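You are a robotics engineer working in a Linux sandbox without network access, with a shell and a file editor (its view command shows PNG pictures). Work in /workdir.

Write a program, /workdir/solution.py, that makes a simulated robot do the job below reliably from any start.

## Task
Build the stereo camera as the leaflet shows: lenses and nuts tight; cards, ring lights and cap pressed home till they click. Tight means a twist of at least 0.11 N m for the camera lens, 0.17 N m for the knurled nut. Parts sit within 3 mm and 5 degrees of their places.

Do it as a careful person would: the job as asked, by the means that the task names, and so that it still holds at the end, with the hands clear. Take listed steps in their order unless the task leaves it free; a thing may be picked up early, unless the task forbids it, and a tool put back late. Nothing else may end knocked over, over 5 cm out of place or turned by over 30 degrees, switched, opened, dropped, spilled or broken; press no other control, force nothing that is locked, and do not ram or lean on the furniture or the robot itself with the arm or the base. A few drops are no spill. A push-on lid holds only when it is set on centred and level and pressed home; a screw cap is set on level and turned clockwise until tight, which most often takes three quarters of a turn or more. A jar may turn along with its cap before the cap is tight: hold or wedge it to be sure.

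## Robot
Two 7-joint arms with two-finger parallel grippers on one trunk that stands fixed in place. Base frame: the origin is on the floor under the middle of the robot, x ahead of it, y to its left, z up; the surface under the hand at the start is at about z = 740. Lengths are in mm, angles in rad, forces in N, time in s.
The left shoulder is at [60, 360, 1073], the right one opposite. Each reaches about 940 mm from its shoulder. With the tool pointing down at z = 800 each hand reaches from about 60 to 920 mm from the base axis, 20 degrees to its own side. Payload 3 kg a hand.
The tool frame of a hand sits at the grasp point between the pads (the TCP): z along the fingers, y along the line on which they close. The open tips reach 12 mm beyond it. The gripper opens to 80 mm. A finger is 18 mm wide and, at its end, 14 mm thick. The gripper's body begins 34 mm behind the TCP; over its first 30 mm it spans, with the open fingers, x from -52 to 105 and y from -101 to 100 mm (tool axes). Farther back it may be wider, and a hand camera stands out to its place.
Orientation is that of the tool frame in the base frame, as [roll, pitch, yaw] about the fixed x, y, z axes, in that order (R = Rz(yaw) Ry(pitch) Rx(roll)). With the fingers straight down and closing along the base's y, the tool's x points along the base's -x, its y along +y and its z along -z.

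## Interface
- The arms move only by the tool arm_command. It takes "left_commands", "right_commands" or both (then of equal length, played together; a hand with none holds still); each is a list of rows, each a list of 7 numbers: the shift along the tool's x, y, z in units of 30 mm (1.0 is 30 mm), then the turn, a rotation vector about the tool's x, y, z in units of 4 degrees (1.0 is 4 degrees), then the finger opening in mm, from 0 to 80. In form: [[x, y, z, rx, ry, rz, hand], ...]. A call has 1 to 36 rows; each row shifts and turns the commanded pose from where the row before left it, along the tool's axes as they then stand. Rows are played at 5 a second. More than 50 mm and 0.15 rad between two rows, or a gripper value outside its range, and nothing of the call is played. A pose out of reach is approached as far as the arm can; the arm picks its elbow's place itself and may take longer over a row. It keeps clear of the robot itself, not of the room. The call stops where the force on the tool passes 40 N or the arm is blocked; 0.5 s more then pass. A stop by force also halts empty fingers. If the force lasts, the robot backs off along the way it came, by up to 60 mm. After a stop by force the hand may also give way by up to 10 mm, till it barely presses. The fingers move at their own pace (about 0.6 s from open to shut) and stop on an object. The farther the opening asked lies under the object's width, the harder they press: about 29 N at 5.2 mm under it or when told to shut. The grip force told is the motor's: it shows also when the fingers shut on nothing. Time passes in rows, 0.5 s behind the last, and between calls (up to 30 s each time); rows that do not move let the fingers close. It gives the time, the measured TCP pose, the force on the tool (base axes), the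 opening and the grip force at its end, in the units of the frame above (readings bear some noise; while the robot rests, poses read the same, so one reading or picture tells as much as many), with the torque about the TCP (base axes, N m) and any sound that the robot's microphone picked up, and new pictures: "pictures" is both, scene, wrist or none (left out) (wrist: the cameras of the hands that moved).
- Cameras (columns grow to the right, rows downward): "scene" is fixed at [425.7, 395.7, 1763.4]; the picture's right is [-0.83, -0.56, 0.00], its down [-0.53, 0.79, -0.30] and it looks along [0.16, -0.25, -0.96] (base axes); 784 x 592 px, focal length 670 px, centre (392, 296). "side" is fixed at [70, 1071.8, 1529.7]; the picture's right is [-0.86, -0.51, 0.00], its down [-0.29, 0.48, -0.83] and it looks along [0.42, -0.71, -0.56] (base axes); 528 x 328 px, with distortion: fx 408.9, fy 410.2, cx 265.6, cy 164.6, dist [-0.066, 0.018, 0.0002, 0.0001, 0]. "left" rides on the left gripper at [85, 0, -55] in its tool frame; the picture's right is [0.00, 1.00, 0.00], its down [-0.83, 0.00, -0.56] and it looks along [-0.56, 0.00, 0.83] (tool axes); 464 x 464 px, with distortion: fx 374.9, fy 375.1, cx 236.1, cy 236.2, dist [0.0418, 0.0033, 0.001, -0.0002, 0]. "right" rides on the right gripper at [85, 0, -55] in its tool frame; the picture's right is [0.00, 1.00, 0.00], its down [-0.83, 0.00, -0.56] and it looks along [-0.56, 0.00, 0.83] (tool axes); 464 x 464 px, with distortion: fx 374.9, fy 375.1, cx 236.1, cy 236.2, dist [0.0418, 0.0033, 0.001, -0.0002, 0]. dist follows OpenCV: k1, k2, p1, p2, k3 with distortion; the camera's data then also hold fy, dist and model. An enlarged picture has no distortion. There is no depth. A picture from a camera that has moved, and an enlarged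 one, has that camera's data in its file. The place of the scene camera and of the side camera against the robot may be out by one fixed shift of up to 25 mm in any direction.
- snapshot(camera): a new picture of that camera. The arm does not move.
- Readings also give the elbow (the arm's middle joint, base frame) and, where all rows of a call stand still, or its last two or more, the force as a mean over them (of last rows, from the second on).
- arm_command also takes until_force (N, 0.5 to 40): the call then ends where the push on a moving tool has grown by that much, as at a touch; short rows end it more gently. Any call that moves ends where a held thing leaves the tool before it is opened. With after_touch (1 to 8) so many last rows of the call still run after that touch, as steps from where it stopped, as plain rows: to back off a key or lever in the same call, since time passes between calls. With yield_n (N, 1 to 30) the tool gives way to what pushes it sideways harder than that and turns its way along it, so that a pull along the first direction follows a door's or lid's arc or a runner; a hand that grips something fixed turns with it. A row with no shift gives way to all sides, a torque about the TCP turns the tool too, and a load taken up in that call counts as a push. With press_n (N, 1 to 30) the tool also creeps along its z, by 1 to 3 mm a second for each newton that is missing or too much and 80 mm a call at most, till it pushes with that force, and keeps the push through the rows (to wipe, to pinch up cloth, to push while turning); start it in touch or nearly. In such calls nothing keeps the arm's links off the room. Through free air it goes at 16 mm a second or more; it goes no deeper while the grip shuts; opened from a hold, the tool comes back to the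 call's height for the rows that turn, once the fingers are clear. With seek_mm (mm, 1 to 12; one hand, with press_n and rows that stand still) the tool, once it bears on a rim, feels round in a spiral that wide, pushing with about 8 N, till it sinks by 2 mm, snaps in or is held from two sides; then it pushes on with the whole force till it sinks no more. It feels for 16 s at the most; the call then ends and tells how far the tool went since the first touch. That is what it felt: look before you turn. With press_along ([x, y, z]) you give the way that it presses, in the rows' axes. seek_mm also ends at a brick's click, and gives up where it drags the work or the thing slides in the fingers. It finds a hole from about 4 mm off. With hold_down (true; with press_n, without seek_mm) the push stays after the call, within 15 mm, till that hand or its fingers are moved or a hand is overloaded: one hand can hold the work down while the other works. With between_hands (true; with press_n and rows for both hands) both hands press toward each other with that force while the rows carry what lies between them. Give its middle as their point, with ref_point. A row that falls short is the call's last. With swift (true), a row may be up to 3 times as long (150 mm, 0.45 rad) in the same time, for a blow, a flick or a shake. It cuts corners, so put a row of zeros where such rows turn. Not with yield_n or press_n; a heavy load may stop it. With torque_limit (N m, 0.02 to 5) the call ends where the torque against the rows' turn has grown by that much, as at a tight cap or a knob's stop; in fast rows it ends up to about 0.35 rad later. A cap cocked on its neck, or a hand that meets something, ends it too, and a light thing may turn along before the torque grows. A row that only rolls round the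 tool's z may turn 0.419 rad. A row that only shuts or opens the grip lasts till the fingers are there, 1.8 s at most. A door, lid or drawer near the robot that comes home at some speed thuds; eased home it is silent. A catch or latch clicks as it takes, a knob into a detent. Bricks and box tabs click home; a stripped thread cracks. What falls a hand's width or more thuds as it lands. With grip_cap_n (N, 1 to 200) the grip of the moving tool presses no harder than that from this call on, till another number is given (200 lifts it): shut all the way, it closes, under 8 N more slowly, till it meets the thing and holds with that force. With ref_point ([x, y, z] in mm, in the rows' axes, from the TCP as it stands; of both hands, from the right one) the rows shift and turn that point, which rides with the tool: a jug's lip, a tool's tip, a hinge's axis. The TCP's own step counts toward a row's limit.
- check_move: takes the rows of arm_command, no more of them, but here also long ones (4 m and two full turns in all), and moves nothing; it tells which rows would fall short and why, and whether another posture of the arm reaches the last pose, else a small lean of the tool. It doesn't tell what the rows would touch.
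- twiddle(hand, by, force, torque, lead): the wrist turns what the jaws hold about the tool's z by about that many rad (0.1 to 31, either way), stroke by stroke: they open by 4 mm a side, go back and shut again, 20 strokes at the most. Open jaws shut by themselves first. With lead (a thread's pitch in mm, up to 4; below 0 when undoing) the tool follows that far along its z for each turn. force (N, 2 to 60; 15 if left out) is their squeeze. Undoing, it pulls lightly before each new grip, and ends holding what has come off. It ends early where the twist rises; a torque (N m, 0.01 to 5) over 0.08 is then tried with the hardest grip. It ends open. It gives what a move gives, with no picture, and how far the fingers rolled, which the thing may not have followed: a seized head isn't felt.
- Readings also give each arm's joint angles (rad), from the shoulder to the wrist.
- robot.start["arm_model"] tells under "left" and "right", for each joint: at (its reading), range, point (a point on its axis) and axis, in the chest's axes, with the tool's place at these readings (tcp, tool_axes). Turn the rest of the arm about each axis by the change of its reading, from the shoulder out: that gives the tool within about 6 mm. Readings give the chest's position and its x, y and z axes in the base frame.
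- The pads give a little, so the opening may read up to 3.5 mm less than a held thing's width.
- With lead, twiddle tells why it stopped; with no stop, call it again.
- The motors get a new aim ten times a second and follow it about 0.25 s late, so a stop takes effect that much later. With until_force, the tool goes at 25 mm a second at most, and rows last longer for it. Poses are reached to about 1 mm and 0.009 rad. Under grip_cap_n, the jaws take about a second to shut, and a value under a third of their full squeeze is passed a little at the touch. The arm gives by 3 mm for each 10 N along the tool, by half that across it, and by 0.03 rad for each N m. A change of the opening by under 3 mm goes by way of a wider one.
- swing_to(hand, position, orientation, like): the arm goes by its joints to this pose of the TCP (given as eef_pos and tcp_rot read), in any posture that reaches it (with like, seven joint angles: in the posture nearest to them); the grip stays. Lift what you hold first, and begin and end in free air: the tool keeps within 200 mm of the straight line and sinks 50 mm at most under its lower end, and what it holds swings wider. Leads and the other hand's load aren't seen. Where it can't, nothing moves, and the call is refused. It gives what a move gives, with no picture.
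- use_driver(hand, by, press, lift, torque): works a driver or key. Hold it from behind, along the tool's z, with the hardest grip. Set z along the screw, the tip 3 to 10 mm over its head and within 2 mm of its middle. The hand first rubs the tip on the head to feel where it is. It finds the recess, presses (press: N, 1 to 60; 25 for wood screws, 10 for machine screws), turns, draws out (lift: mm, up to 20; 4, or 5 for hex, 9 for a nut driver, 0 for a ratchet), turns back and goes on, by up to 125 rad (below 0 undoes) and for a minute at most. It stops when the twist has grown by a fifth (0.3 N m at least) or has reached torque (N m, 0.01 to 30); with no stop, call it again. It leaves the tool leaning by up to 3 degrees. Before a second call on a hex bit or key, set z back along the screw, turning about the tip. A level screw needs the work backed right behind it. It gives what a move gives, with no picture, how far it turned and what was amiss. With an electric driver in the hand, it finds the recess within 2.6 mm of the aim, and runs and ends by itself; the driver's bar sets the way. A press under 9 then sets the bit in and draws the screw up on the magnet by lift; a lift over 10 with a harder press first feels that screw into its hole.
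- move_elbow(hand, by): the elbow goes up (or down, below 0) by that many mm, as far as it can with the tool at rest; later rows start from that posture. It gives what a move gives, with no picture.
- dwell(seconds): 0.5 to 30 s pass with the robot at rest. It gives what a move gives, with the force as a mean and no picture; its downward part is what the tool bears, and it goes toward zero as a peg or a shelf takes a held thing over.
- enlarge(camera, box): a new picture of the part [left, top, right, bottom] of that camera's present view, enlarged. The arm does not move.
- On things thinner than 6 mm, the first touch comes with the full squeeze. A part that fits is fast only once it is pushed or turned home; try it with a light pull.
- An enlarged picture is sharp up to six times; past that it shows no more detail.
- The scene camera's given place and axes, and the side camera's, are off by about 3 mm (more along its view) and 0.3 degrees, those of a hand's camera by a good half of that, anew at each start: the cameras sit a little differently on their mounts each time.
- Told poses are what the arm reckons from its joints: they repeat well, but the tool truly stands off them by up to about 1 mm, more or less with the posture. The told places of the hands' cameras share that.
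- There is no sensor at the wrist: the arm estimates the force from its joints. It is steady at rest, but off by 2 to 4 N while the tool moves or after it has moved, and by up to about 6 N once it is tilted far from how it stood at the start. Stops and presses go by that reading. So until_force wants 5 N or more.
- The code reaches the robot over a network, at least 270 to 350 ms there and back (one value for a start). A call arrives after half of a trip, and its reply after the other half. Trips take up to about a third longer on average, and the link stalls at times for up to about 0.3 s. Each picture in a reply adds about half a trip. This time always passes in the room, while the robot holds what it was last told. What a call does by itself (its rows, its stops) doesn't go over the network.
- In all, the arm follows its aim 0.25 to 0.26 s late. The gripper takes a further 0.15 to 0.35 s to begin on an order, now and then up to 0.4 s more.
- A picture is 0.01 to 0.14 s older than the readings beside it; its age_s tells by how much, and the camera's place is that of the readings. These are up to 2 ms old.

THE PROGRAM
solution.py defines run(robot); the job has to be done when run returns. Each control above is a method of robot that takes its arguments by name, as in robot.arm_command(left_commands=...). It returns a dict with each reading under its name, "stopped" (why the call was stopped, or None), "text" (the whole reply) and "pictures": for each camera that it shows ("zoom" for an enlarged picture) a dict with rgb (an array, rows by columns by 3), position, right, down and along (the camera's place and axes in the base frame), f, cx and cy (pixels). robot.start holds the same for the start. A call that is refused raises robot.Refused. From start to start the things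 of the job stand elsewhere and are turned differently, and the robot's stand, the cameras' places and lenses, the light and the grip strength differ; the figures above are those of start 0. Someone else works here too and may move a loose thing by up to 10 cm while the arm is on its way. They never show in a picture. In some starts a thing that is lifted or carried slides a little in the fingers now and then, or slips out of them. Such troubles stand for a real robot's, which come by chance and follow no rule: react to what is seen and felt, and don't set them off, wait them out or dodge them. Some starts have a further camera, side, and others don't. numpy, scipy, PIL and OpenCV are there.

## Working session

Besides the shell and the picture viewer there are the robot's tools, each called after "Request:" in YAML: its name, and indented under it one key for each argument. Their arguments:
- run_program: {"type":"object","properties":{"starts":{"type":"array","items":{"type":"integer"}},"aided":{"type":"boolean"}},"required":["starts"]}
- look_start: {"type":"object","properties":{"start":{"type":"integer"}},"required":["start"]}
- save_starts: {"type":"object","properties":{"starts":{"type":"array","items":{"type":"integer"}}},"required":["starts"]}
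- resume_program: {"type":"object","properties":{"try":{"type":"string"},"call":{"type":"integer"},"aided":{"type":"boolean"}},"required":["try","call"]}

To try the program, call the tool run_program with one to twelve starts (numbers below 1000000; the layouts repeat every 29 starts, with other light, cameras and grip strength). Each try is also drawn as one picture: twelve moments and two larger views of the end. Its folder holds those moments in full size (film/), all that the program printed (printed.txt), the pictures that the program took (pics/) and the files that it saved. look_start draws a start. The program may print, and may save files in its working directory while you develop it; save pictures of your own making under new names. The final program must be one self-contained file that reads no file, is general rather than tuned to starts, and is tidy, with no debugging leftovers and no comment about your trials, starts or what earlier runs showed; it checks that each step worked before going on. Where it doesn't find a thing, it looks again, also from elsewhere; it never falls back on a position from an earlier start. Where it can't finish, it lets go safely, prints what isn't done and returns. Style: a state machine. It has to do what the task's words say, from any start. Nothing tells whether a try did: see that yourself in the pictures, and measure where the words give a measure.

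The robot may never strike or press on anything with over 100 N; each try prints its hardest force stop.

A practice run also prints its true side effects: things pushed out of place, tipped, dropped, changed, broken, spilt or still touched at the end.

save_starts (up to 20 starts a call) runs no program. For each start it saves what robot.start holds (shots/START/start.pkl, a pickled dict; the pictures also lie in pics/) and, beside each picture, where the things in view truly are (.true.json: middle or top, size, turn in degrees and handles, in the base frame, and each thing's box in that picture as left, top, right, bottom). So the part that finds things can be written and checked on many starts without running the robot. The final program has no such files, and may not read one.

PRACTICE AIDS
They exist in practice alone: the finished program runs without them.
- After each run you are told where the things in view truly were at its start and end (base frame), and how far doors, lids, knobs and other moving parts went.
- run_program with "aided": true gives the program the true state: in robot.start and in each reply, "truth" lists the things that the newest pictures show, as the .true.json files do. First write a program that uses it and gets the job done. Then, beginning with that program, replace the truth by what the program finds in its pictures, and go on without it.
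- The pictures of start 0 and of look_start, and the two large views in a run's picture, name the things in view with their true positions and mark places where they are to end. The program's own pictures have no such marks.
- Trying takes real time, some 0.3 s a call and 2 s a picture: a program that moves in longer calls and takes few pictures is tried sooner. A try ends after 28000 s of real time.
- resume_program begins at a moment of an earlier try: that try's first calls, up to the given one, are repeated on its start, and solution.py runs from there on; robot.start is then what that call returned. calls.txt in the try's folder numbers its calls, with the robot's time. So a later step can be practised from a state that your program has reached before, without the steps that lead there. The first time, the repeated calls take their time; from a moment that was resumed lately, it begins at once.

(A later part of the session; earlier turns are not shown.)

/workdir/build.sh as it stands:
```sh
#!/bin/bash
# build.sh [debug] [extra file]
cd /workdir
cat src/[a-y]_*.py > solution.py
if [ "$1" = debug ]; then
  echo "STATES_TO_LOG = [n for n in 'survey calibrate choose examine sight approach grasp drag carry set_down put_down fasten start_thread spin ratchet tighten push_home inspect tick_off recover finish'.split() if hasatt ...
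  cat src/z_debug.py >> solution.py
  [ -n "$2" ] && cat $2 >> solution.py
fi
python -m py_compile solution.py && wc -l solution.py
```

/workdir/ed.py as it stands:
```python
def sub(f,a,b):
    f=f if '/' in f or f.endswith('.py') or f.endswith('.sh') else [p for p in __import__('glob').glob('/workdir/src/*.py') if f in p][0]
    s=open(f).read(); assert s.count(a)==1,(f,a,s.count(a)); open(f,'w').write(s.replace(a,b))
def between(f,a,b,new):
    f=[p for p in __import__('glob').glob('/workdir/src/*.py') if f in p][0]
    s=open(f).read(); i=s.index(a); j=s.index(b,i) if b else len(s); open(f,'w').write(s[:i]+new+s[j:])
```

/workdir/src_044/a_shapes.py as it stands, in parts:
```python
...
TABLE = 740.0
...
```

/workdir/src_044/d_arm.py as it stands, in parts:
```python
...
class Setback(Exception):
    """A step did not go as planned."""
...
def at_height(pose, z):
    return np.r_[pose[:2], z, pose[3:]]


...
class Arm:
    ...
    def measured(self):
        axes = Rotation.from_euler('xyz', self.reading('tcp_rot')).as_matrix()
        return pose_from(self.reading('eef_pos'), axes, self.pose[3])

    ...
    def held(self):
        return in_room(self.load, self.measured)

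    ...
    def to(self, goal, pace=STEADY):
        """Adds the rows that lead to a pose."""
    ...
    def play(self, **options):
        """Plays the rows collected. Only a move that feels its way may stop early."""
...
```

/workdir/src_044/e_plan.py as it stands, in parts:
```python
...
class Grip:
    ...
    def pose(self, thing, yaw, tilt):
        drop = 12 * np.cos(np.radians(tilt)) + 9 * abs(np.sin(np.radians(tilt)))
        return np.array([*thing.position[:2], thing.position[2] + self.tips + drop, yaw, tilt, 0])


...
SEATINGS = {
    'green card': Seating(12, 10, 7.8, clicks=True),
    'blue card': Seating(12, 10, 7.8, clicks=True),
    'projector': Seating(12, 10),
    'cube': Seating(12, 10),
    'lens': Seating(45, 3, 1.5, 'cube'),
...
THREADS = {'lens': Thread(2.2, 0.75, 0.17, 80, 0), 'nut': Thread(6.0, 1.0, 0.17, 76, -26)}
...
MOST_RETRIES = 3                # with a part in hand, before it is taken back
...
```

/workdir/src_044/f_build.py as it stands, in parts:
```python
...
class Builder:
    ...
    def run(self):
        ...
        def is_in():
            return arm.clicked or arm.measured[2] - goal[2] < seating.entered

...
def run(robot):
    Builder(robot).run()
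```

View /workdir/runs/044_start306/film.png

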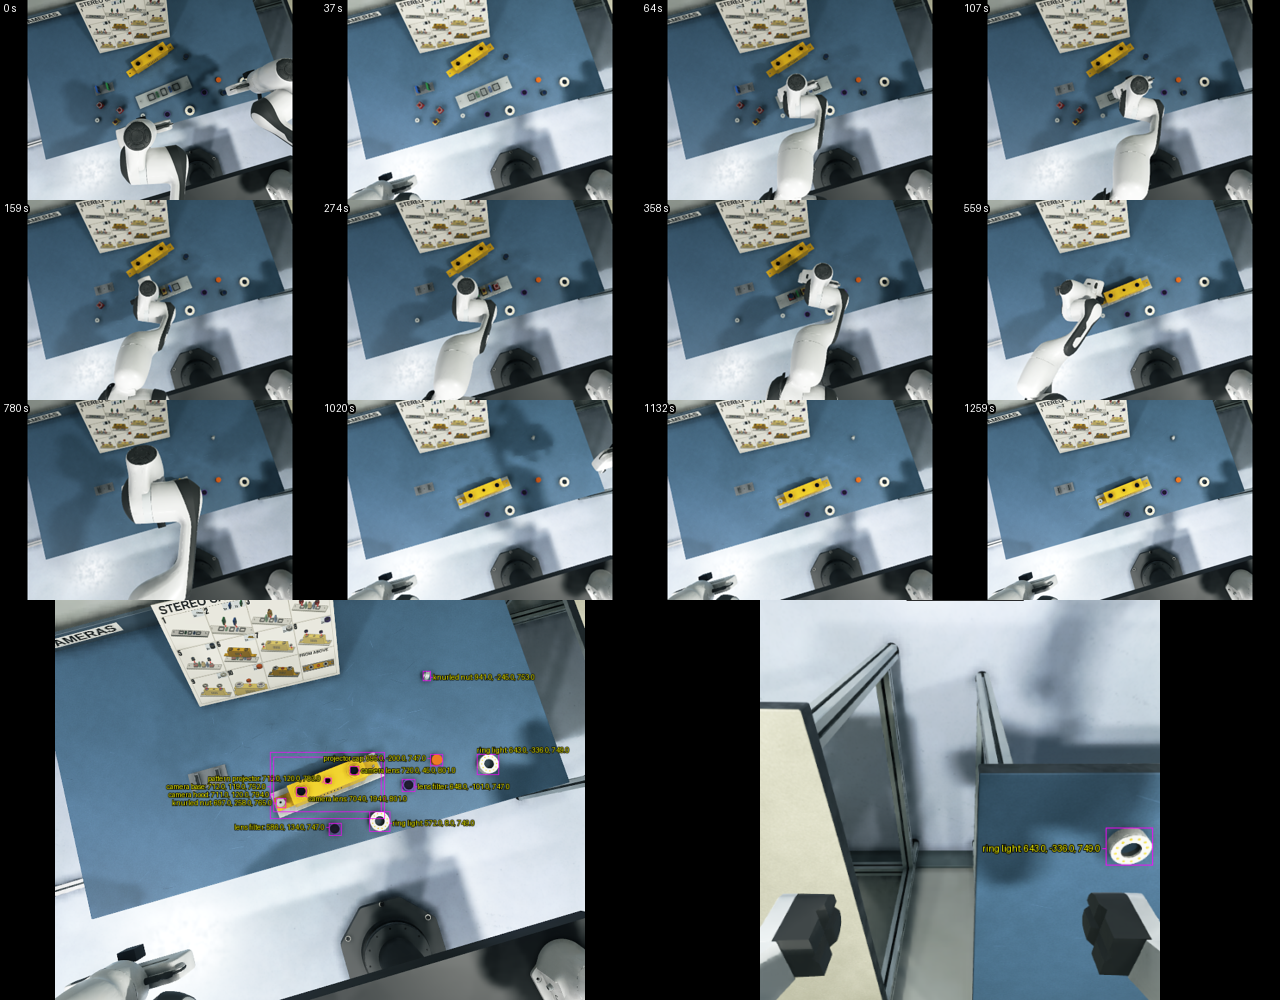

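View /workdir/runs/044_start307/film.png

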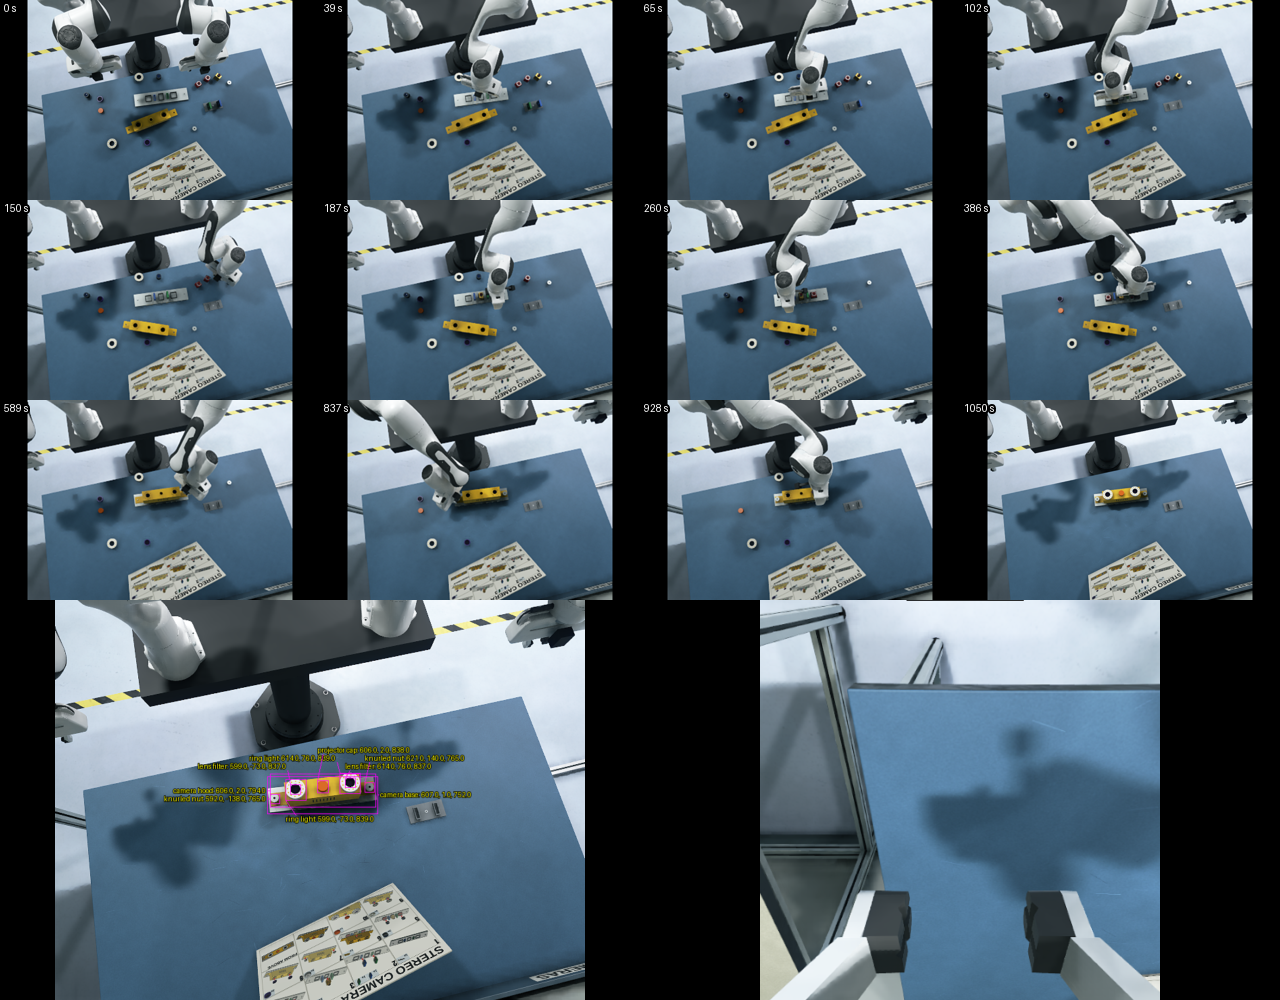

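```bash
cd /workdir; ls runs/044_start310 runs/044_start310/pics | head -30; ls runs/044_start310/pics | wc -l; awk '{printf "%s:%s:%s ", $1,$2,substr($4,1,3)}' runs/044_start310/calls.txt | cut -c1-7000 | tail -c 4200; sed -n 215,612p src/e_plan.py
```

```text
runs/044_start310:
calls.txt
film
film.png
pics
printed.txt
solution.py

runs/044_start310/pics:
000_left.json
000_left.png
000_right.json
000_right.png
000_scene.json
000_scene.png
000_side.json
000_side.png
003_zoom.json
003_zoom.png
006_zoom.json
006_zoom.png
008_zoom.json
008_zoom.png
012_zoom.json
012_zoom.png
014_zoom.json
014_zoom.png
017_zoom.json
017_zoom.png
020_zoom.json
208
m 213:586.2:arm 214:586.6:enl 215:589.2:arm 216:589.6:enl 217:590.3:che 218:592.0:arm 219:594.6:arm 220:596.3:arm 221:599.4:arm 222:599.7:enl 223:602.4:arm 224:603.4:arm 225:606.5:arm 226:610.0:arm 227:613.1:arm 228:613.5:enl 229:617.1:arm 230:620.1:arm 231:621.3:arm 232:621.7:enl 233:622.4:che 234:624.1:arm 235:626.0:arm 236:627.4:arm 237:631.0:arm 238:631.4:enl 239:634.4:arm 240:636.0:arm 241:637.6:arm 242:640.2:arm 243:643.6:arm 244:645.1:arm 245:654.9:arm 246:665.8:arm 247:676.0:arm 248:685.0:arm 249:695.3:arm 250:705.3:arm 251:715.6:arm 252:725.1:arm 253:735.1:arm 254:737.5:arm 255:740.0:arm 256:743.9:arm 257:747.7:arm 258:750.2:arm 259:752.0:arm 260:755.2:arm 261:757.5:arm 262:759.5:arm 263:761.6:arm 264:762.9:arm 265:765.8:arm 266:769.6:arm 267:770.0:enl 268:774.2:arm 269:777.9:arm 270:778.2:enl 271:778.9:che 272:780.5:arm 273:782.4:arm 274:784.7:arm 275:790.1:arm 276:790.4:enl 277:793.6:arm 278:795.0:arm 279:796.7:arm 280:798.9:arm 281:800.6:arm 282:808.0:arm 283:810.3:arm 284:812.8:arm 285:813.2:enl 286:816.4:arm 287:817.4:arm 288:819.1:arm 289:821.2:arm 290:823.1:arm 291:830.5:arm 292:832.5:arm 293:835.4:arm 294:835.8:enl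 295:839.0:arm 296:840.0:arm 297:841.7:arm 298:844.0:arm 299:845.7:arm 300:853.1:arm 301:855.0:arm 302:860.3:arm 303:860.7:enl 304:862.8:arm 305:864.4:arm 306:866.8:arm 307:870.1:arm 308:873.5:arm 309:874.8:arm 310:876.7:arm 311:877.0:enl 312:879.1:arm 313:879.5:enl 314:881.3:arm 315:881.7:enl 316:884.3:arm 317:886.6:arm 318:886.9:enl 319:889.1:arm 320:889.5:enl 321:891.1:arm 322:891.4:enl 323:895.9:arm 324:896.2:enl 325:896.7:che 326:898.4:arm 327:900.2:arm 328:901.9:arm 329:907.2:arm 330:907.5:enl 331:910.5:arm 332:911.9:arm 333:913.6:arm 334:915.7:arm 335:917.4:arm 336:924.8:arm 337:926.7:arm 338:929.1:arm 339:929.5:enl 340:932.5:arm 341:933.6:arm 342:935.2:arm 343:937.4:arm 344:939.1:arm 345:946.6:arm 346:949.0:arm 347:952.1:arm 348:952.5:enl 349:955.8:arm 350:956.8:arm 351:958.4:arm 352:960.5:arm 353:962.3:arm 354:969.8:arm 355:971.5:arm 356:976.8:arm 357:977.1:enl 358:979.3:arm 359:981.1:arm 360:983.0:arm 361:986.2:arm 362:989.8:arm 363:991.8:arm 364:992.1:enl 365:994.4:arm 366:994.7:enl 367:996.6:arm 368:996.9:enl 369:999.7:arm 370:1000.7:arm 371:1002.2:swi 372:1004.3:arm 373:1004.6:enl 374:1006.6:arm 375:1007.0:enl 376:1008.7:arm 377:1009.0:enl 378:1014.0:arm 379:1014.4:enl 380:1014.9:che 381:1016.5:arm 382:1018.4:arm 383:1019.9:arm 384:1025.2:arm 385:1025.5:enl 386:1028.6:arm 387:1030.1:arm 388:1031.7:arm 389:1034.0:arm 390:1035.7:arm 391:1043.1:arm 392:1044.6:arm 393:1047.0:arm 394:1047.3:enl 395:1050.5:arm 396:1051.5:arm 397:1053.2:arm 398:1055.4:arm 399:1057.1:arm 400:1064.5:arm 401:1066.0:arm 402:1068.5:arm 403:1068.9:enl 404:1072.2:arm 405:1073.2:arm 406:1074.9:arm 407:1077.2:arm 408:1080.5:arm 409:1082.1:arm 410:1091.7:arm 411:1101.8:arm 412:1111.6:arm 413:1121.2:arm 414:1131.1:arm 415:1141.8:arm 416:1151.4:arm 417:1162.0:arm 418:1172.5:arm 419:1174.9:arm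 420:1177.2:arm 421:1181.0:arm 422:1184.9:arm 423:1187.3:arm 424:1190.1:arm 425:1191.3:arm 426:1194.2:arm 427:1196.6:arm 428:1199.1:arm 429:1200.5:arm 430:1203.3:arm 431:1207.4:arm 432:1207.8:enl 433:1211.9:arm 434:1212.3:enl 435:1212.9:che 436:1214.6:arm 437:1216.5:arm 438:1218.2:arm 439:1223.2:arm 440:1223.6:enl 441:1226.1:arm 442:1227.6:arm 443:1229.3:arm 444:1232.4:arm 445:1235.1:arm 446:1235.4:enl 447:1239.4:arm 448:1239.7:enl 449:1240.4:che 450:1242.0:arm 451:1243.9:arm 452:1245.3:arm 453:1249.4:arm 454:1249.8:enl 455:1252.8:arm 456:1254.0:arm 457:1255.6:arm 458:1258.7:arm 459:1261.2:arm 460:1261.5:enl 461:1265.5:arm 462:1265.8:enl 463:1266.5:che 464:1268.2:arm 465:1270.2:arm 466:1272.0:arm 467:1276.3:arm 468:1276.6:enl 469:1279.2:arm 470:1280.7:arm 471:1282.3:arm 472:1285.2:arm 473:1287.0:arm 474:1290.5:arm 475:1290.8:enl 476:1295.1:arm 477:1296.3:arm 478:1296.7:enl 479:1297.3:che 480:1298.9:arm 481:1301.0:arm 482:1302.5:arm 483:1308.0:arm 484:1308.3:enl 485:1311.3:arm 486:1312.8:arm 487:1314.4:arm 488:1316.9:arm 489:1318.8:arm 490:1323.0:arm 491:1324.9:arm 492:1329.1:arm 493:1329.4:enl 494:1334.0:arm 495:1336.6:arm 496:1337.0:enl 497:1337.6:che 498:1339.3:arm 499:1341.1:arm 500:1342.5:arm 501:1347.4:arm 502:1347.8:enl 503:
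class Turning:
    """A way to take a part as it lies, and the tilt at which to put it down with `up` on top."""
    arm: Arm
    width: float
    pick: np.ndarray
    tilt: float
    up: np.ndarray              # in the part's axes
    cost: float


def quarters(up):
    """How many quarter turns a part with this side up is from standing."""
    return round(1 - up[2])


def pinches(part):
    along, body = part.axes[:, 2], part.body
    level = unit(np.cross(along, Z)) if 1 < part.lean < 179 else part.axes[:, 0]
    steps = np.linspace(-1, 1, 17)[:, None]
    centre = part.to_room(body.centre)
    spine = centre + steps * body.half[2] * along
    if body.is_round:
        for angle in range(0, 180, 15):
            yield Pinch(2 * body.half[0], turn(along, angle) @ level, along, spine, centre)
    else:
        for k in (0, 1):
            touch = spine + steps[:, None] * body.half[1 - k] * part.axes[:, 1 - k]
            yield Pinch(2 * body.half[k], part.axes[:, k], along, touch.reshape(-1, 3), centre)
    if part.kind in RIMS:
        up = top_face(part)
        rim = part.middle + RIMS[part.kind] * up
        yield Pinch(2 * part.bounds.half[2], along, up, rim + 2.5 * steps * up, rim)
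    if part.kind == 'hood':
        is_lying = bool(part.lean > 45)
        for x, width in [(0, 22.0)] + [(-75, 41.8), (75, 41.8)] * is_lying:
            collar, foot = part.to_room([[x, 0, 81], [x, 0, 78.1]])
            touch, centre = collar + 3 * steps * along, foot + (2 if is_lying else 0.7) * Z
            yield Pinch(width, part.axes[:, 0], along, touch, centre, wall=along)
        for flange in part.to_room([[-135, 0, 2.5], [135, 0, 2.5]]) if is_lying else ():
            yield Pinch(5.0, along, top_face(part), flange + 3 * steps * Z, flange)


def pad_overlap(poses, touch):
    """For each pose, over what length the pads lie on the points where a part can be touched."""
    own = np.einsum('npi,nij->npj', touch - poses[:, None, :3], tool_axes(poses))
    on_pad = (np.abs(own[..., 0]) < 8.7) & (own[..., 2] > -7) & (own[..., 2] < 11.7)
    own = np.ma.array(own, mask=np.repeat(~on_pad[..., None], 3, axis=2))
    return np.linalg.norm((own.max(1) - own.min(1)).filled(0), axis=1)


class Planner:
    """Finds the next move toward getting a part into its seat."""

    def __init__(self, arms, camera, loose, fixtures, tabletop, failed):
        self.arms, self.camera, self.loose, self.fixtures = arms, camera, loose, fixtures
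        self.base, self.things = camera[0], loose + camera + fixtures
        self.tabletop, self.failed = tabletop, failed
        self.inland = BARE_TABLE.elbow_room(tabletop)
        self.holds = lru_cache(16)(self._holds)

    def next_move(self, seat):
        return self.part_move(seat) or self.dragging(seat)

    def part_move(self, seat):
        """The next move with the camera standing where it is, unless the base is still bare."""
        things = self.things
        for part in self.loose:
            if has_entered(part, seat):
                return self.resumption(part, seat) or self.righting(part, things, seat)
        for part in self.loose:
            is_on_base = (self.base.distance(part.outline() * [1, 1, 0] + TABLE * Z).min() < 0
                          and part.position[2] > TABLE + 6)
            if part.lean > 4 or is_on_base and part.kind != seat.kind:
                plan = partial(self.righting, part, seat=seat)
                if move := plan(things) or self.clearing([part], plan):
                    return move
        if self.camera == [self.base] and not np.isfinite(self.base_cost(self.base)):
            return self.base_move()
        parts = [part for part in self.loose if part.kind == seat.kind]
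        return (self.forestalling()
                or self.fetch(seat, things)
                or self.clearing([seat] + parts, partial(self.fetch, seat))
                or cheapest(self.righting(part, things, seat) for part in parts
                            if not self.can_pick(part, Ground(without(things, part)))))

    def strain(self, arm, poses, opening, ground, purpose):
        """How awkward each pose is; infinite where it is out of reach or would touch something."""
        stretch, twist, wrist = arm.posture(poses)
        stretch = np.maximum(stretch, arm.posture(poses + 90 * np.eye(6)[2])[0])
        twist = np.abs(twist - np.mean(arm.twist_range))
        costs = (0.003 * poses[:, 4] ** 2 + twist / 300
                 + 0.05 * np.maximum(stretch - 675, 0) + 0.1 * np.maximum(twist - 135, 0))
        for failed_arm, pose in self.failed:
            costs += 6 * (failed_arm is arm) * (np.abs(poses - pose).max(1) < 25)
        costs[(stretch > FULL_STRETCH - (12 if purpose == 'seat' else 6)) | (twist > 152)] = np.inf
        costs[ground.above(wrist[:, None] + WRIST_POINTS, 18).min(1) < 5] = np.inf
        costs += 12 * (ground.above(wrist[:, None] + 1.5 * WRIST_POINTS, 18).min(1) < 0)
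        along = tool_axes(poses)[:, :, 2]
        is_straight = (along[:, :2] * unit(poses[:, :2] - arm.shoulder[:2])).sum(1) > 0.58
        flange = (poses[:, :3] - 207 * along)[is_straight]
        costs[is_straight] += 12 * (ground.above(flange[:, None] + WRIST_SWEEP, 18).min(1) < 0)
        open_ = np.isfinite(costs)
        if open_.any():
            tips, poses = finger_points(opening), poses[open_]
            clear = ((ground.headroom(poses, tips, 2) > -0.5)
                     & (ground.headroom(poses, BODY_POINTS, 6) > 4))
            costs[open_] += (np.where(clear, 0, np.inf)
                             + 2 * (ground.headroom(poses, tips, 8) < -0.5)
                             + 2 * (ground.headroom(poses, BODY_POINTS, 18) < 8))
        return costs

    # ----- Parts that stand -----

    def _holds(self, arm, grip, thing, ground, purpose):
        """The best poses to 'pick', 'put' or 'seat' a thing, with their costs.

        There is one for each way the thing can lie in the hand: tilt and yaw against the thing.
        """
        thread = THREADS.get(thing.kind) if purpose == 'seat' else None
        stroke = thread.stroke if thread else 0
        yaws = thing.yaw + grip.across + stroke / 2 + np.arange(-720, 720, grip.period)
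        yaws = yaws[np.abs(yaws - arm.bearing(thing.position) - np.mean(arm.twist_range)) < 185]
        poses = np.array([grip.pose(thing, yaw, tilt) for yaw in yaws
                          for tilt in ([thread.tilt] if thread else grip.tilts)])
        opening = grip.width + (WIDE if purpose == 'pick' else LOOSE)
        costs = np.max([self.strain(arm, screwed(poses, back), opening, ground, purpose)
                        for back in np.linspace(0, stroke, 1 + int(stroke / 15))], axis=0)
        best, symmetry = {}, min(SYMMETRY.get(thing.kind, 1), 180)
        for cost, pose in zip(costs, poses):
            lie = (pose[4], round(pose[3] - thing.yaw) % symmetry)
            if cost < best.get(lie, (np.inf,))[0]:
                best[lie] = (cost, pose)
        return best

    def can_pick(self, part, ground):
        return any(self.holds(arm, GRIPS[part.kind][0], part, ground, 'pick') for arm in self.arms)

    def seatings(self, seat, ground):
        grip = GRIPS[seat.kind][0]
        return [(cost, arm, pose) for arm in self.arms
                for cost, pose in self.holds(arm, grip, seat, ground, 'seat').values()]

    def seat_cost(self, seat, ground):
        return min((cost for cost, _, _ in self.seatings(seat, ground)), default=np.inf)

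    def resumption(self, part, seat):
        """A move that takes hold of a part in its seat again, to fasten it."""
        ground = Ground(without(self.things, part))
        return cheapest(Move(arm, GRIPS[part.kind][0].width, part,
                             np.r_[pose[:3] + part.position - seat.position, pose[3:]],
                             seat, pose, cost, is_step=True, is_resumed=True)
                        for cost, arm, pose in self.seatings(seat, ground))

    def transfer(self, part, target, ground, is_step):
        """The best way for one arm to take a part to a target, if there is one."""
        moves, grips = [], GRIPS[part.kind]
        for arm, grip in product(self.arms, grips[:1] if is_step else grips):
            picks = self.holds(arm, grip, part, ground, 'pick')
            places = picks and self.holds(arm, grip, target, ground, 'seat' if is_step else 'put')
            for lie in picks.keys() & places.keys():
                (pick_cost, pick), (place_cost, place) = picks[lie], places[lie]
                cost = pick_cost + place_cost + 5 * (grip is not grips[0])
                moves.append(Move(arm, grip.width, part, pick, target, place, cost, is_step))
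        return cheapest(moves)

    def free_places(self, thing, ground, toward):
        """Places on the table with room for a thing, the handiest first."""
        room, places = ground.elbow_room(self.tabletop), []
        spots = GRID[::6, ::6][self.tabletop[::6, ::6]]
        period = min(SYMMETRY.get(thing.kind, 1), 180)
        for yaw in thing.yaw + np.arange(0, period, 30):
            outline = standing(thing.kind, 0, 0, yaw).outline(12.0)[:, :2]
            margin = room[ground.cells(spots[:, None] + outline)].min(1)
            costs = (np.linalg.norm(spots - toward, axis=1) - 4 * np.minimum(margin, 60)
                     + np.maximum(spots[:, 0] - 740, 0) + 0.2 * abs(wrap(yaw - thing.yaw, period)))
            places += [(costs[k], *spots[k], yaw) for k in np.flatnonzero(margin > 22)]
        return [standing(thing.kind, *place[1:]) for place in sorted(places)[:250]]

    def relocation(self, thing, rest, toward, follow_up):
        """A move of a thing to a free place, from where `follow_up` gives a finite further cost."""
        ground, moves = Ground(rest), []
        for place in self.free_places(thing, ground, toward):
            move = self.transfer(thing, place, ground, False)
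            further = follow_up(place, ground) if move else np.inf
            if np.isfinite(further):
                move.cost += further + 8
                moves.append(move)
                if len(moves) == 6:
                    break
        return cheapest(moves)

    def fetch(self, seat, things):
        """A move that seats a part of the right kind, or hands it to where it can be fetched."""
        def onward(place, ground):
            move = self.transfer(place, seat, ground, True)
            return move.cost if move else np.inf

        parts = [(part, Ground(without(things, part))) for part in things
                 if part.kind == seat.kind and part.lean <= 4 and part in self.loose]
        move = cheapest(self.transfer(part, seat, ground, True) for part, ground in parts)
        if move and move.cost < 15:
            return move
        middle = np.array([560.0, seat.position[1] / 2])
        return cheapest([move] + [self.relocation(part, without(things, part), middle, onward)
                                  for part, ground in parts if self.seatings(seat, ground)])

    # ----- Making room -----

    def removal(self, thing, spots, things):
        """A move of a thing to a free place well away from some spots."""
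        toward = np.array([min(thing.position[0], 680), thing.position[1]])
        return self.relocation(thing, without(things, thing), toward,
                               lambda place, _: 0 if place.distance(spots).min() > 150 else np.inf)

    def clearing(self, hemmed, plan):
        """A move that takes a loose thing away from some others, so that `plan` finds a move."""
        things, spots = self.things, np.array([thing.middle for thing in hemmed])
        near = sorted((thing for thing in self.loose if thing not in hemmed and thing.lean <= 4
                       and 'card' not in thing.kind and thing.distance(spots).min() < 150),
                      key=lambda thing: thing.distance(spots).min() - 2 * thing.bounds.half[2])
        if not near or not plan(without(things, *near)):
            return None
        for blocker in [thing for thing in near if plan(without(things, thing))] + near:
            if move := self.removal(blocker, spots, things):
                return move
        return None

    def forestalling(self):
        """A move that takes a part away from where the growing camera would hem it in."""
        seats = [nominal_seat(self.base, step) for step in STEPS]
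        spots = np.array([seat.position for seat in seats])
        for part in self.loose:
            last = max(k for k, seat in enumerate(seats) if seat.kind == part.kind)
            if (last < len(self.camera) or part.lean > 4 or 'card' in part.kind
                    or part.distance(spots).min() > 150):
                continue
            built = [seat.moved(side * seat.axes[:, 1])
                     for seat in seats[:last] for side in (-8, 8)]
            if self.can_pick(part, BARE_TABLE) and not self.can_pick(part, Ground(built)):
                plan = partial(self.removal, part, spots)
                if move := plan(self.things) or self.clearing([part], plan):
                    return move
        return None

    def base_cost(self, base):
        """How awkward the most demanding steps are with the base standing so."""
        bare = Ground(self.fixtures)
        hooded = Ground(self.fixtures + [nominal_seat(base, ('hood', 0))])
        return sum(self.seat_cost(nominal_seat(base, step), hooded if step[0] == 'nut' else bare)
                   for step in STEPS if step[0] in ('lens', 'hood', 'nut'))

    def base_move(self):
        """A move of the bare base to where the arms can do every step."""
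        return self.relocation(self.base, self.loose + self.fixtures,
                               np.array([620.0, self.base.position[1] / 2]),
                               lambda place, _: self.base_cost(place))

    def dragging(self, seat):
        """A move that slides the camera over the table, to where the work can go on."""
        ground = Ground(self.loose + self.fixtures)
        room = ground.elbow_room(self.tabletop)
        handles = [(thing, Ground(without(self.things, thing))) for thing in self.camera
                   if thing.kind in ('base', 'projector', 'hood')]
        holds = [(arm, handle, *hold) for handle, rest in handles for arm in self.arms
                 for hold in self.holds(arm, GRIPS[handle.kind][0], handle, rest, 'pick').values()]
        for length, angle in product((50, 90, 140), (180, 135, 225, 90, 270, 45, 315, 0)):
            shift = length * turn(Z, angle) @ X
            path = self.base.outline(12.0) + np.linspace(0, shift, 11)[:, None]
            margins = room[ground.cells(path)].min(1)
            if margins[1:].min() < np.clip(margins[0] - 2, 1, 10) or margins[-1] < 15:
                continue
            moves = []
            for arm, handle, cost, pick in holds:
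                width, place = GRIPS[handle.kind][0].width, pick + slide(shift, 1)
                cost += self.strain(arm, place[None], width + LOOSE, ground, 'put')[0]
                moves += [Move(arm, width, handle, pick, handle.moved(shift), place, cost,
                               is_drag=True)] * bool(np.isfinite(cost))
            then = Planner(self.arms, [thing.moved(shift) for thing in self.camera], self.loose,
                           self.fixtures, self.tabletop, self.failed)
            if moves and then.part_move(seat.moved(shift)):
                return cheapest(moves)
        return None

    # ----- Parts that have fallen -----

    def turnings(self, part, ground):
        """The ways to take a part and put it down no farther from standing, the best first."""
        found, now = [], quarters(top_face(part) @ part.axes)
        for pinch, side in product(pinches(part), (1, -1)):
            if pinch.width > 76 or abs(pinch.closing[2]) > 0.5:
                continue
            closing = side * pinch.closing
            yaw = np.degrees(np.arctan2(-closing[0], closing[1]))
            pose = np.r_[pinch.centre, yaw, 0, np.degrees(np.arcsin(closing[2]))]
            level, flank = tool_axes(pose), np.cross(closing, pinch.face)
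            for up in (pinch.face, -pinch.face, flank, -flank):
                angle = np.degrees(np.arctan2(-up @ level[:, 0], -up @ level[:, 2]))
                if quarters(up @ part.axes) < now and abs(angle) < 105 or abs(angle) <= 45:
                    found += self.tiltings(part, ground, pinch, pose, up @ part.axes, angle)
        return sorted(found, key=lambda turning: turning.cost)

    def tiltings(self, part, ground, pinch, pose, up, angle):
        """The pairs of tilts with which one pinch can turn a part by `angle`."""
        is_card = 'card' in part.kind and not quarters(up)
        if any(pinch.wall) and part.lean > 45:      # it may swivel till it meets the fingertips
            pairs = [(tilt, 45 - abs(tilt) / 2) for tilt in PICK_TILTS
                     if abs(tilt) >= 30 and abs(angle) > 45]
        else:
            pairs = product(PICK_TILTS, FALLS if abs(angle) > 45 and not is_card else [0])
        triples = [(tilt, tilt - angle - np.sign(tilt - angle) * fall, fall)
                   for tilt, fall in pairs]
        triples = [triple for triple in triples if -46 < triple[1] < 70]
        if not triples:
            return []
        first, second, fall = np.transpose(triples)
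        poses = pose + np.outer(first, np.eye(6)[4])
        axes, corners = tool_axes(poses), part.corners() - pinch.centre
        too_deep = np.maximum(-30 - (axes[:, :, 2] @ corners.T).min(1), 0)
        poses[:, :3] -= axes[:, :, 2] * too_deep[:, None]
        poses[:, :3] -= np.outer((pinch.wall @ axes @ finger_points(0).T).min(1), pinch.wall)
        landing = np.outer(second, np.eye(6)[4])
        vertical = np.einsum('nij,nj->ni', axes, tool_axes(landing)[:, 2])
        landing[:, 2] = (TABLE + ((poses[:, :3] - pinch.centre) * vertical).sum(1)
                         - (vertical @ corners.T).min(1) - 11 * is_card)
        too_low = BARE_TABLE.shortfall(landing, pinch.width + LOOSE).clip(0)
        poses[:, :3] += vertical * too_low[:, None]
        poses[:, 2] += ground.shortfall(poses, pinch.width + WIDE).clip(0)
        overlap = pad_overlap(poses, pinch.touch)
        lever = np.linalg.norm((pinch.centre - part.middle)[:2])
        costs = (20 * quarters(up) + 0.5 * fall + 0.003 * second ** 2 + 0.15 * abs(pose[5])
                 + (lever / 35) ** 2 + np.where(overlap > 3, 40 / overlap.clip(1, 14), np.inf))
        found = []
        for arm in self.arms:
            middle = arm.bearing(pose) + np.mean(arm.twist_range)
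            picks = poses + np.eye(6)[3] * (middle + wrap(pose[3] - middle) - pose[3])
            strains = costs + self.strain(arm, picks, pinch.width + WIDE, ground, 'pick')
            found += [Turning(arm, pinch.width - 0.2, picks[k], second[k], up, strains[k])
                      for k in np.argsort(strains)[:2] if np.isfinite(strains[k])]
        return found

    def landing(self, turning, part, ground, room):
        """The best places on the table at which a turning can end."""
        arm, pick, load = turning.arm, turning.pick, in_tool(part, turning.pick)
        spots = GRID[::8, ::8][self.tabletop[::8, ::8]]
        spots = np.vstack([pick[:2], spots])
        costs = (np.linalg.norm(spots - pick[:2], axis=1) / 60
                 - room[ground.cells(spots)].clip(0, 90) / 30
                 + np.abs(np.linalg.norm(spots - arm.shoulder[:2], axis=1) - 600).clip(100) / 40)
        costs[0] -= 2
        costs[self.inland[ground.cells(spots)] < 60] = np.inf
        some = np.argsort(costs)[:64 if part.is_long else 16]
        pose = np.array([0, 0, 0, 0, turning.tilt, 0])
        z = TABLE - in_room(load, pose).corners()[:, 2].min()
        poses = np.array([[*spot, z, pick[3] + swing, turning.tilt, 0]
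                          for spot in spots[some] for swing in range(-180, 181, 30)])
        costs = (np.repeat(costs[some], 13) + np.abs(poses[:, 3] - pick[3]) / 60 + turning.cost
                 + self.strain(arm, poses, turning.width + LOOSE, ground, 'put'))
        costs[ground.headroom(poses, load.outline(8.0), 12) < -1.5] = np.inf
        if part.is_long:        # it may settle well to one side
            costs += 8 * (ground.headroom(poses, load.outline(20.0), 60) < -1.5)
        moves = []
        each_swing = costs.reshape(-1, 13).argmin(0) * 13 + np.arange(13)
        for k in {*np.argsort(costs)[:3], *each_swing[::2]}:
            held = in_room(load, poses[k])
            moves += [Move(arm, turning.width, part, pick, resting(held, held.axes @ turning.up),
                           poses[k], costs[k], is_tumble=True)] * bool(np.isfinite(costs[k]))
        return moves

    def slotting(self, turning, part, ground, seat):
        """Moves that turn a card straight into its slot, since it hardly stands by itself."""
        arm, load, poses = turning.arm, in_tool(part, turning.pick), []
        yaw = wrap(seat.yaw - in_room(load, np.array([0, 0, 0, 0, turning.tilt, 0])).yaw)
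        for swing in (-360, -180, 0, 180, 360):
            pose = np.array([0, 0, 0, yaw + swing, turning.tilt, 0])
            poses.append(np.r_[seat.position - in_room(load, pose).position, pose[3:]])
        costs = self.strain(arm, np.array(poses), turning.width + LOOSE, ground, 'seat')
        return [Move(arm, turning.width, part, turning.pick, seat, pose, cost, is_step=True)
                for cost, pose in zip(costs + turning.cost - 12, poses) if np.isfinite(cost)]

    def righting(self, part, things, seat):
        """A move that turns a part toward standing, or else takes it to where that can be done."""
        ground = Ground(without(things, part))
        return self.first_turn(part, ground, ground.elbow_room(self.tabletop), seat, 3)

    def first_turn(self, part, ground, room, seat, limit):
        """The first of some moves that stand a part up. It leaves fewer quarters than `limit`."""
        turnings = self.turnings(part, ground)
        for left in range(limit):
            moves = []
            for turning in [t for t in turnings if quarters(t.up) == left][:8]:
                moves += self.landing(turning, part, ground, room)
                if 'card' in part.kind and part.kind == seat.kind and not left:
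                    moves += self.slotting(turning, part, ground, seat)
            for move in sorted(moves, key=lambda move: move.cost):
                if move.is_step or (self.first_turn(move.target, ground, room, seat, left) if left
                                    else self.can_pick(move.target, ground)):
                    return move
        return None
```

```bash
cd /workdir; grep -n twiddle runs/044_start307/calls.txt; python - <<'E'
import cv2,glob,re,numpy as np
def pics(run,nums):
    fs=sorted(glob.glob(f'runs/{run}/pics/*_zoom.png')); out=[]
    for n in nums:
        f=min(fs,key=lambda f:abs(int(f.split('/')[-1][:3])-n)); im=cv2.resize(cv2.imread(f),(420,420)); cv2.putText(im,run[-3:]+' '+f.split('/')[-1][:3],(4,18),0,.6,(0,255,255),2); out.append(im)
    return np.hstack(out)
tw=[int(l.split()[0]) for l in open('runs/044_start307/calls.txt') if 'twiddle' in l]
enl=[int(l.split()[0]) for l in open('runs/044_start307/calls.txt') if 'enlarge' in l and int(l.split()[0])>tw[-1]]
cv2.imwrite('v/a.png',np.vstack([pics('044_start307',[enl[0],enl[1],enl[4]]),pics('044_start310',[276,294,403])]))
E
```

```text
158:158 357.2 s twiddle
159:159 386.3 s twiddle
177:177 473.7 s twiddle
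178:178 502.3 s twiddle
```

View /workdir/v/a.png

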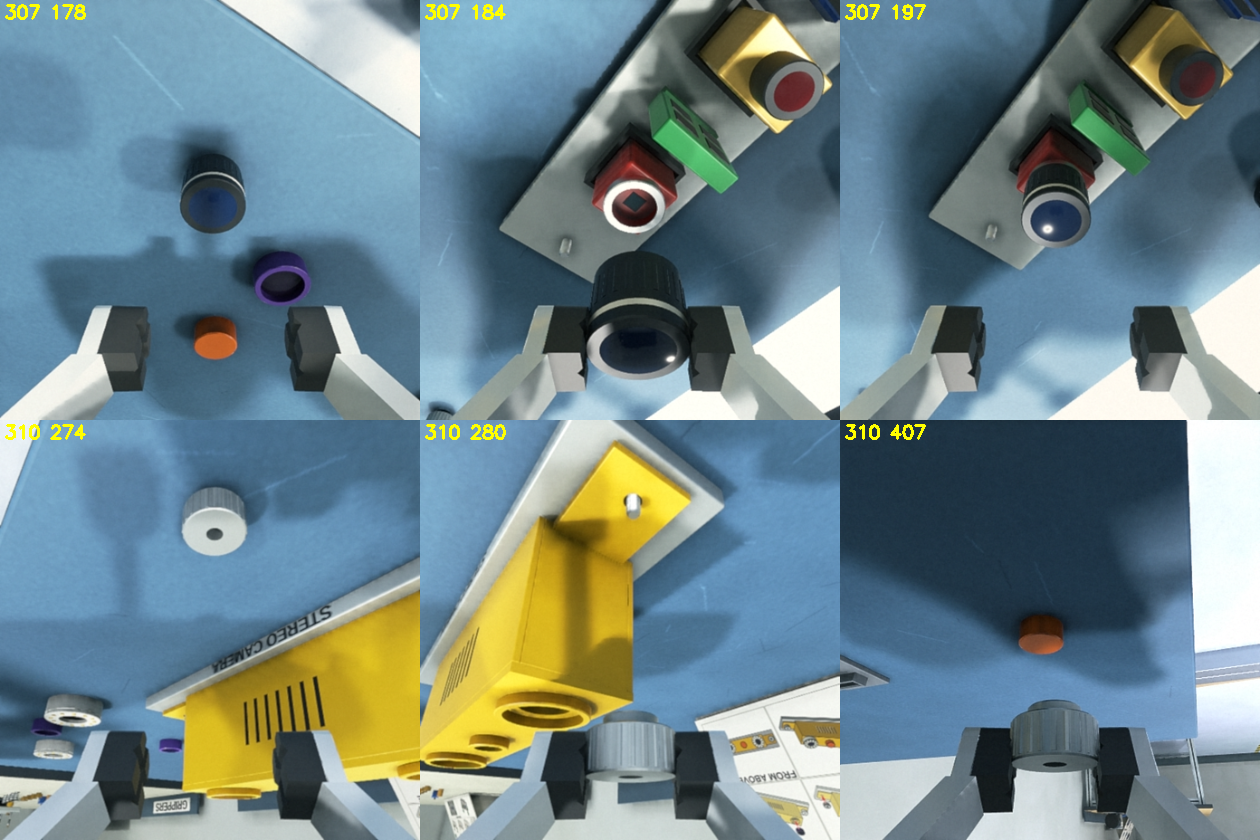

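```bash
cd /workdir; python - <<'E'
import cv2,glob,numpy as np
fs=[f for f in sorted(glob.glob('runs/044_start307/pics/*_zoom.png')) if int(f.split('/')[-1][:3])>197][:6]
ims=[]
for f in fs:
    im=cv2.resize(cv2.imread(f),(400,400)); cv2.putText(im,f.split('/')[-1][:3],(4,18),0,.6,(0,255,255),2); ims.append(im)
cv2.imwrite('v/a.png',np.vstack([np.hstack(ims[:3]),np.hstack(ims[3:])]))
from ed import sub
sub('e_plan','''    @property
    def is_on_the_spot(self):''','''    @property
    def leeway(self):
        """How much too high a thread may seem to start, once it has been felt for so often."""
        return (self.part.kind in THREADS) * (0.3 + 0.4 * self.retries)

    @property
    def is_on_the_spot(self):''')
sub('f_build','''        def is_in():
            return arm.clicked or arm.measured[2] - goal[2] < seating.entered
''','''        def is_in(leeway=0.0):
            return arm.clicked or arm.measured[2] - goal[2] < seating.entered + leeway
''')
sub('f_build','''        if not is_in() and seating.host != 'cube' and move.retries <= MOST_RETRIES:''','''        if not is_in(move.leeway) and seating.host != 'cube' and move.retries <= MOST_RETRIES:''')
sub('f_build','''        if move.part.kind == 'nut' and not move.is_resumed:
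            seating = SEATINGS['nut']
            if arm.held.position[2] - TABLE - seating.height - thread.travel > seating.entered:
                arm.to(at_height(start, arm.pose[2]), (5, 8)).play(press_n=3)
                raise Setback('the nut rides on the end of its stud')
''','''        seating = SEATINGS[move.part.kind]
        excess = arm.held.position[2] - (TABLE + seating.height + thread.travel + seating.entered)
        if move.part.kind == 'nut' and not move.is_resumed and excess > move.leeway:
            arm.to(at_height(start, arm.pose[2]), (5, 8)).play(press_n=3)
            raise Setback('the nut rides on the end of its stud')
''')
E
diff -r src src_044; awk 'length>100' src/[a-y]_*.py
```

```text
diff -r src/e_plan.py src_044/e_plan.py
181,185d180
<     def leeway(self):
<         """How much too high a thread may seem to start, once it has been felt for so often."""
<         return (self.part.kind in THREADS) * (0.3 + 0.4 * self.retries)
< 
<     @property
diff -r src/f_build.py src_044/f_build.py
450,451c450,451
<         def is_in(leeway=0.0):
<             return arm.clicked or arm.measured[2] - goal[2] < seating.entered + leeway
---
>         def is_in():
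>             return arm.clicked or arm.measured[2] - goal[2] < seating.entered
462c462
<         if not is_in(move.leeway) and seating.host != 'cube' and move.retries <= MOST_RETRIES:
---
>         if not is_in() and seating.host != 'cube' and move.retries <= MOST_RETRIES:
543,547c543,547
<         seating = SEATINGS[move.part.kind]
<         excess = arm.held.position[2] - (TABLE + seating.height + thread.travel + seating.entered)
<         if move.part.kind == 'nut' and not move.is_resumed and excess > move.leeway:
<             arm.to(at_height(start, arm.pose[2]), (5, 8)).play(press_n=3)
<             raise Setback('the nut rides on the end of its stud')
---
>         if move.part.kind == 'nut' and not move.is_resumed:
>             seating = SEATINGS['nut']
>             if arm.held.position[2] - TABLE - seating.height - thread.travel > seating.entered:
>                 arm.to(at_height(start, arm.pose[2]), (5, 8)).play(press_n=3)
>                 raise Setback('the nut rides on the end of its stud')
```

View /workdir/v/a.png

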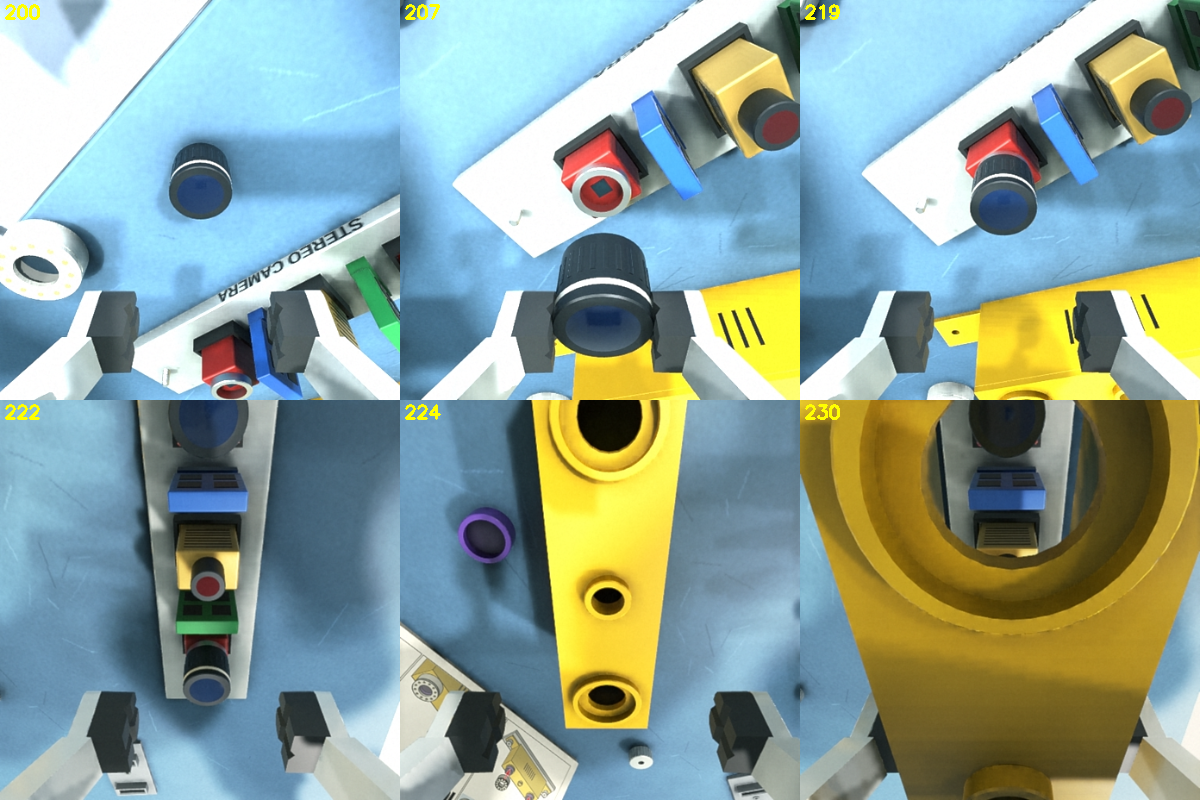

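```bash
cd /workdir; export OMP_NUM_THREADS=1; ./build.sh debug; timeout 400 python fake.py 3 2>&1 | tail -3; ./build.sh; cp -r src src_045; cp solution.py solution_045.py
```

```text
2543 solution.py
seated 15 t 813.1000000000291
2465 solution.py
```

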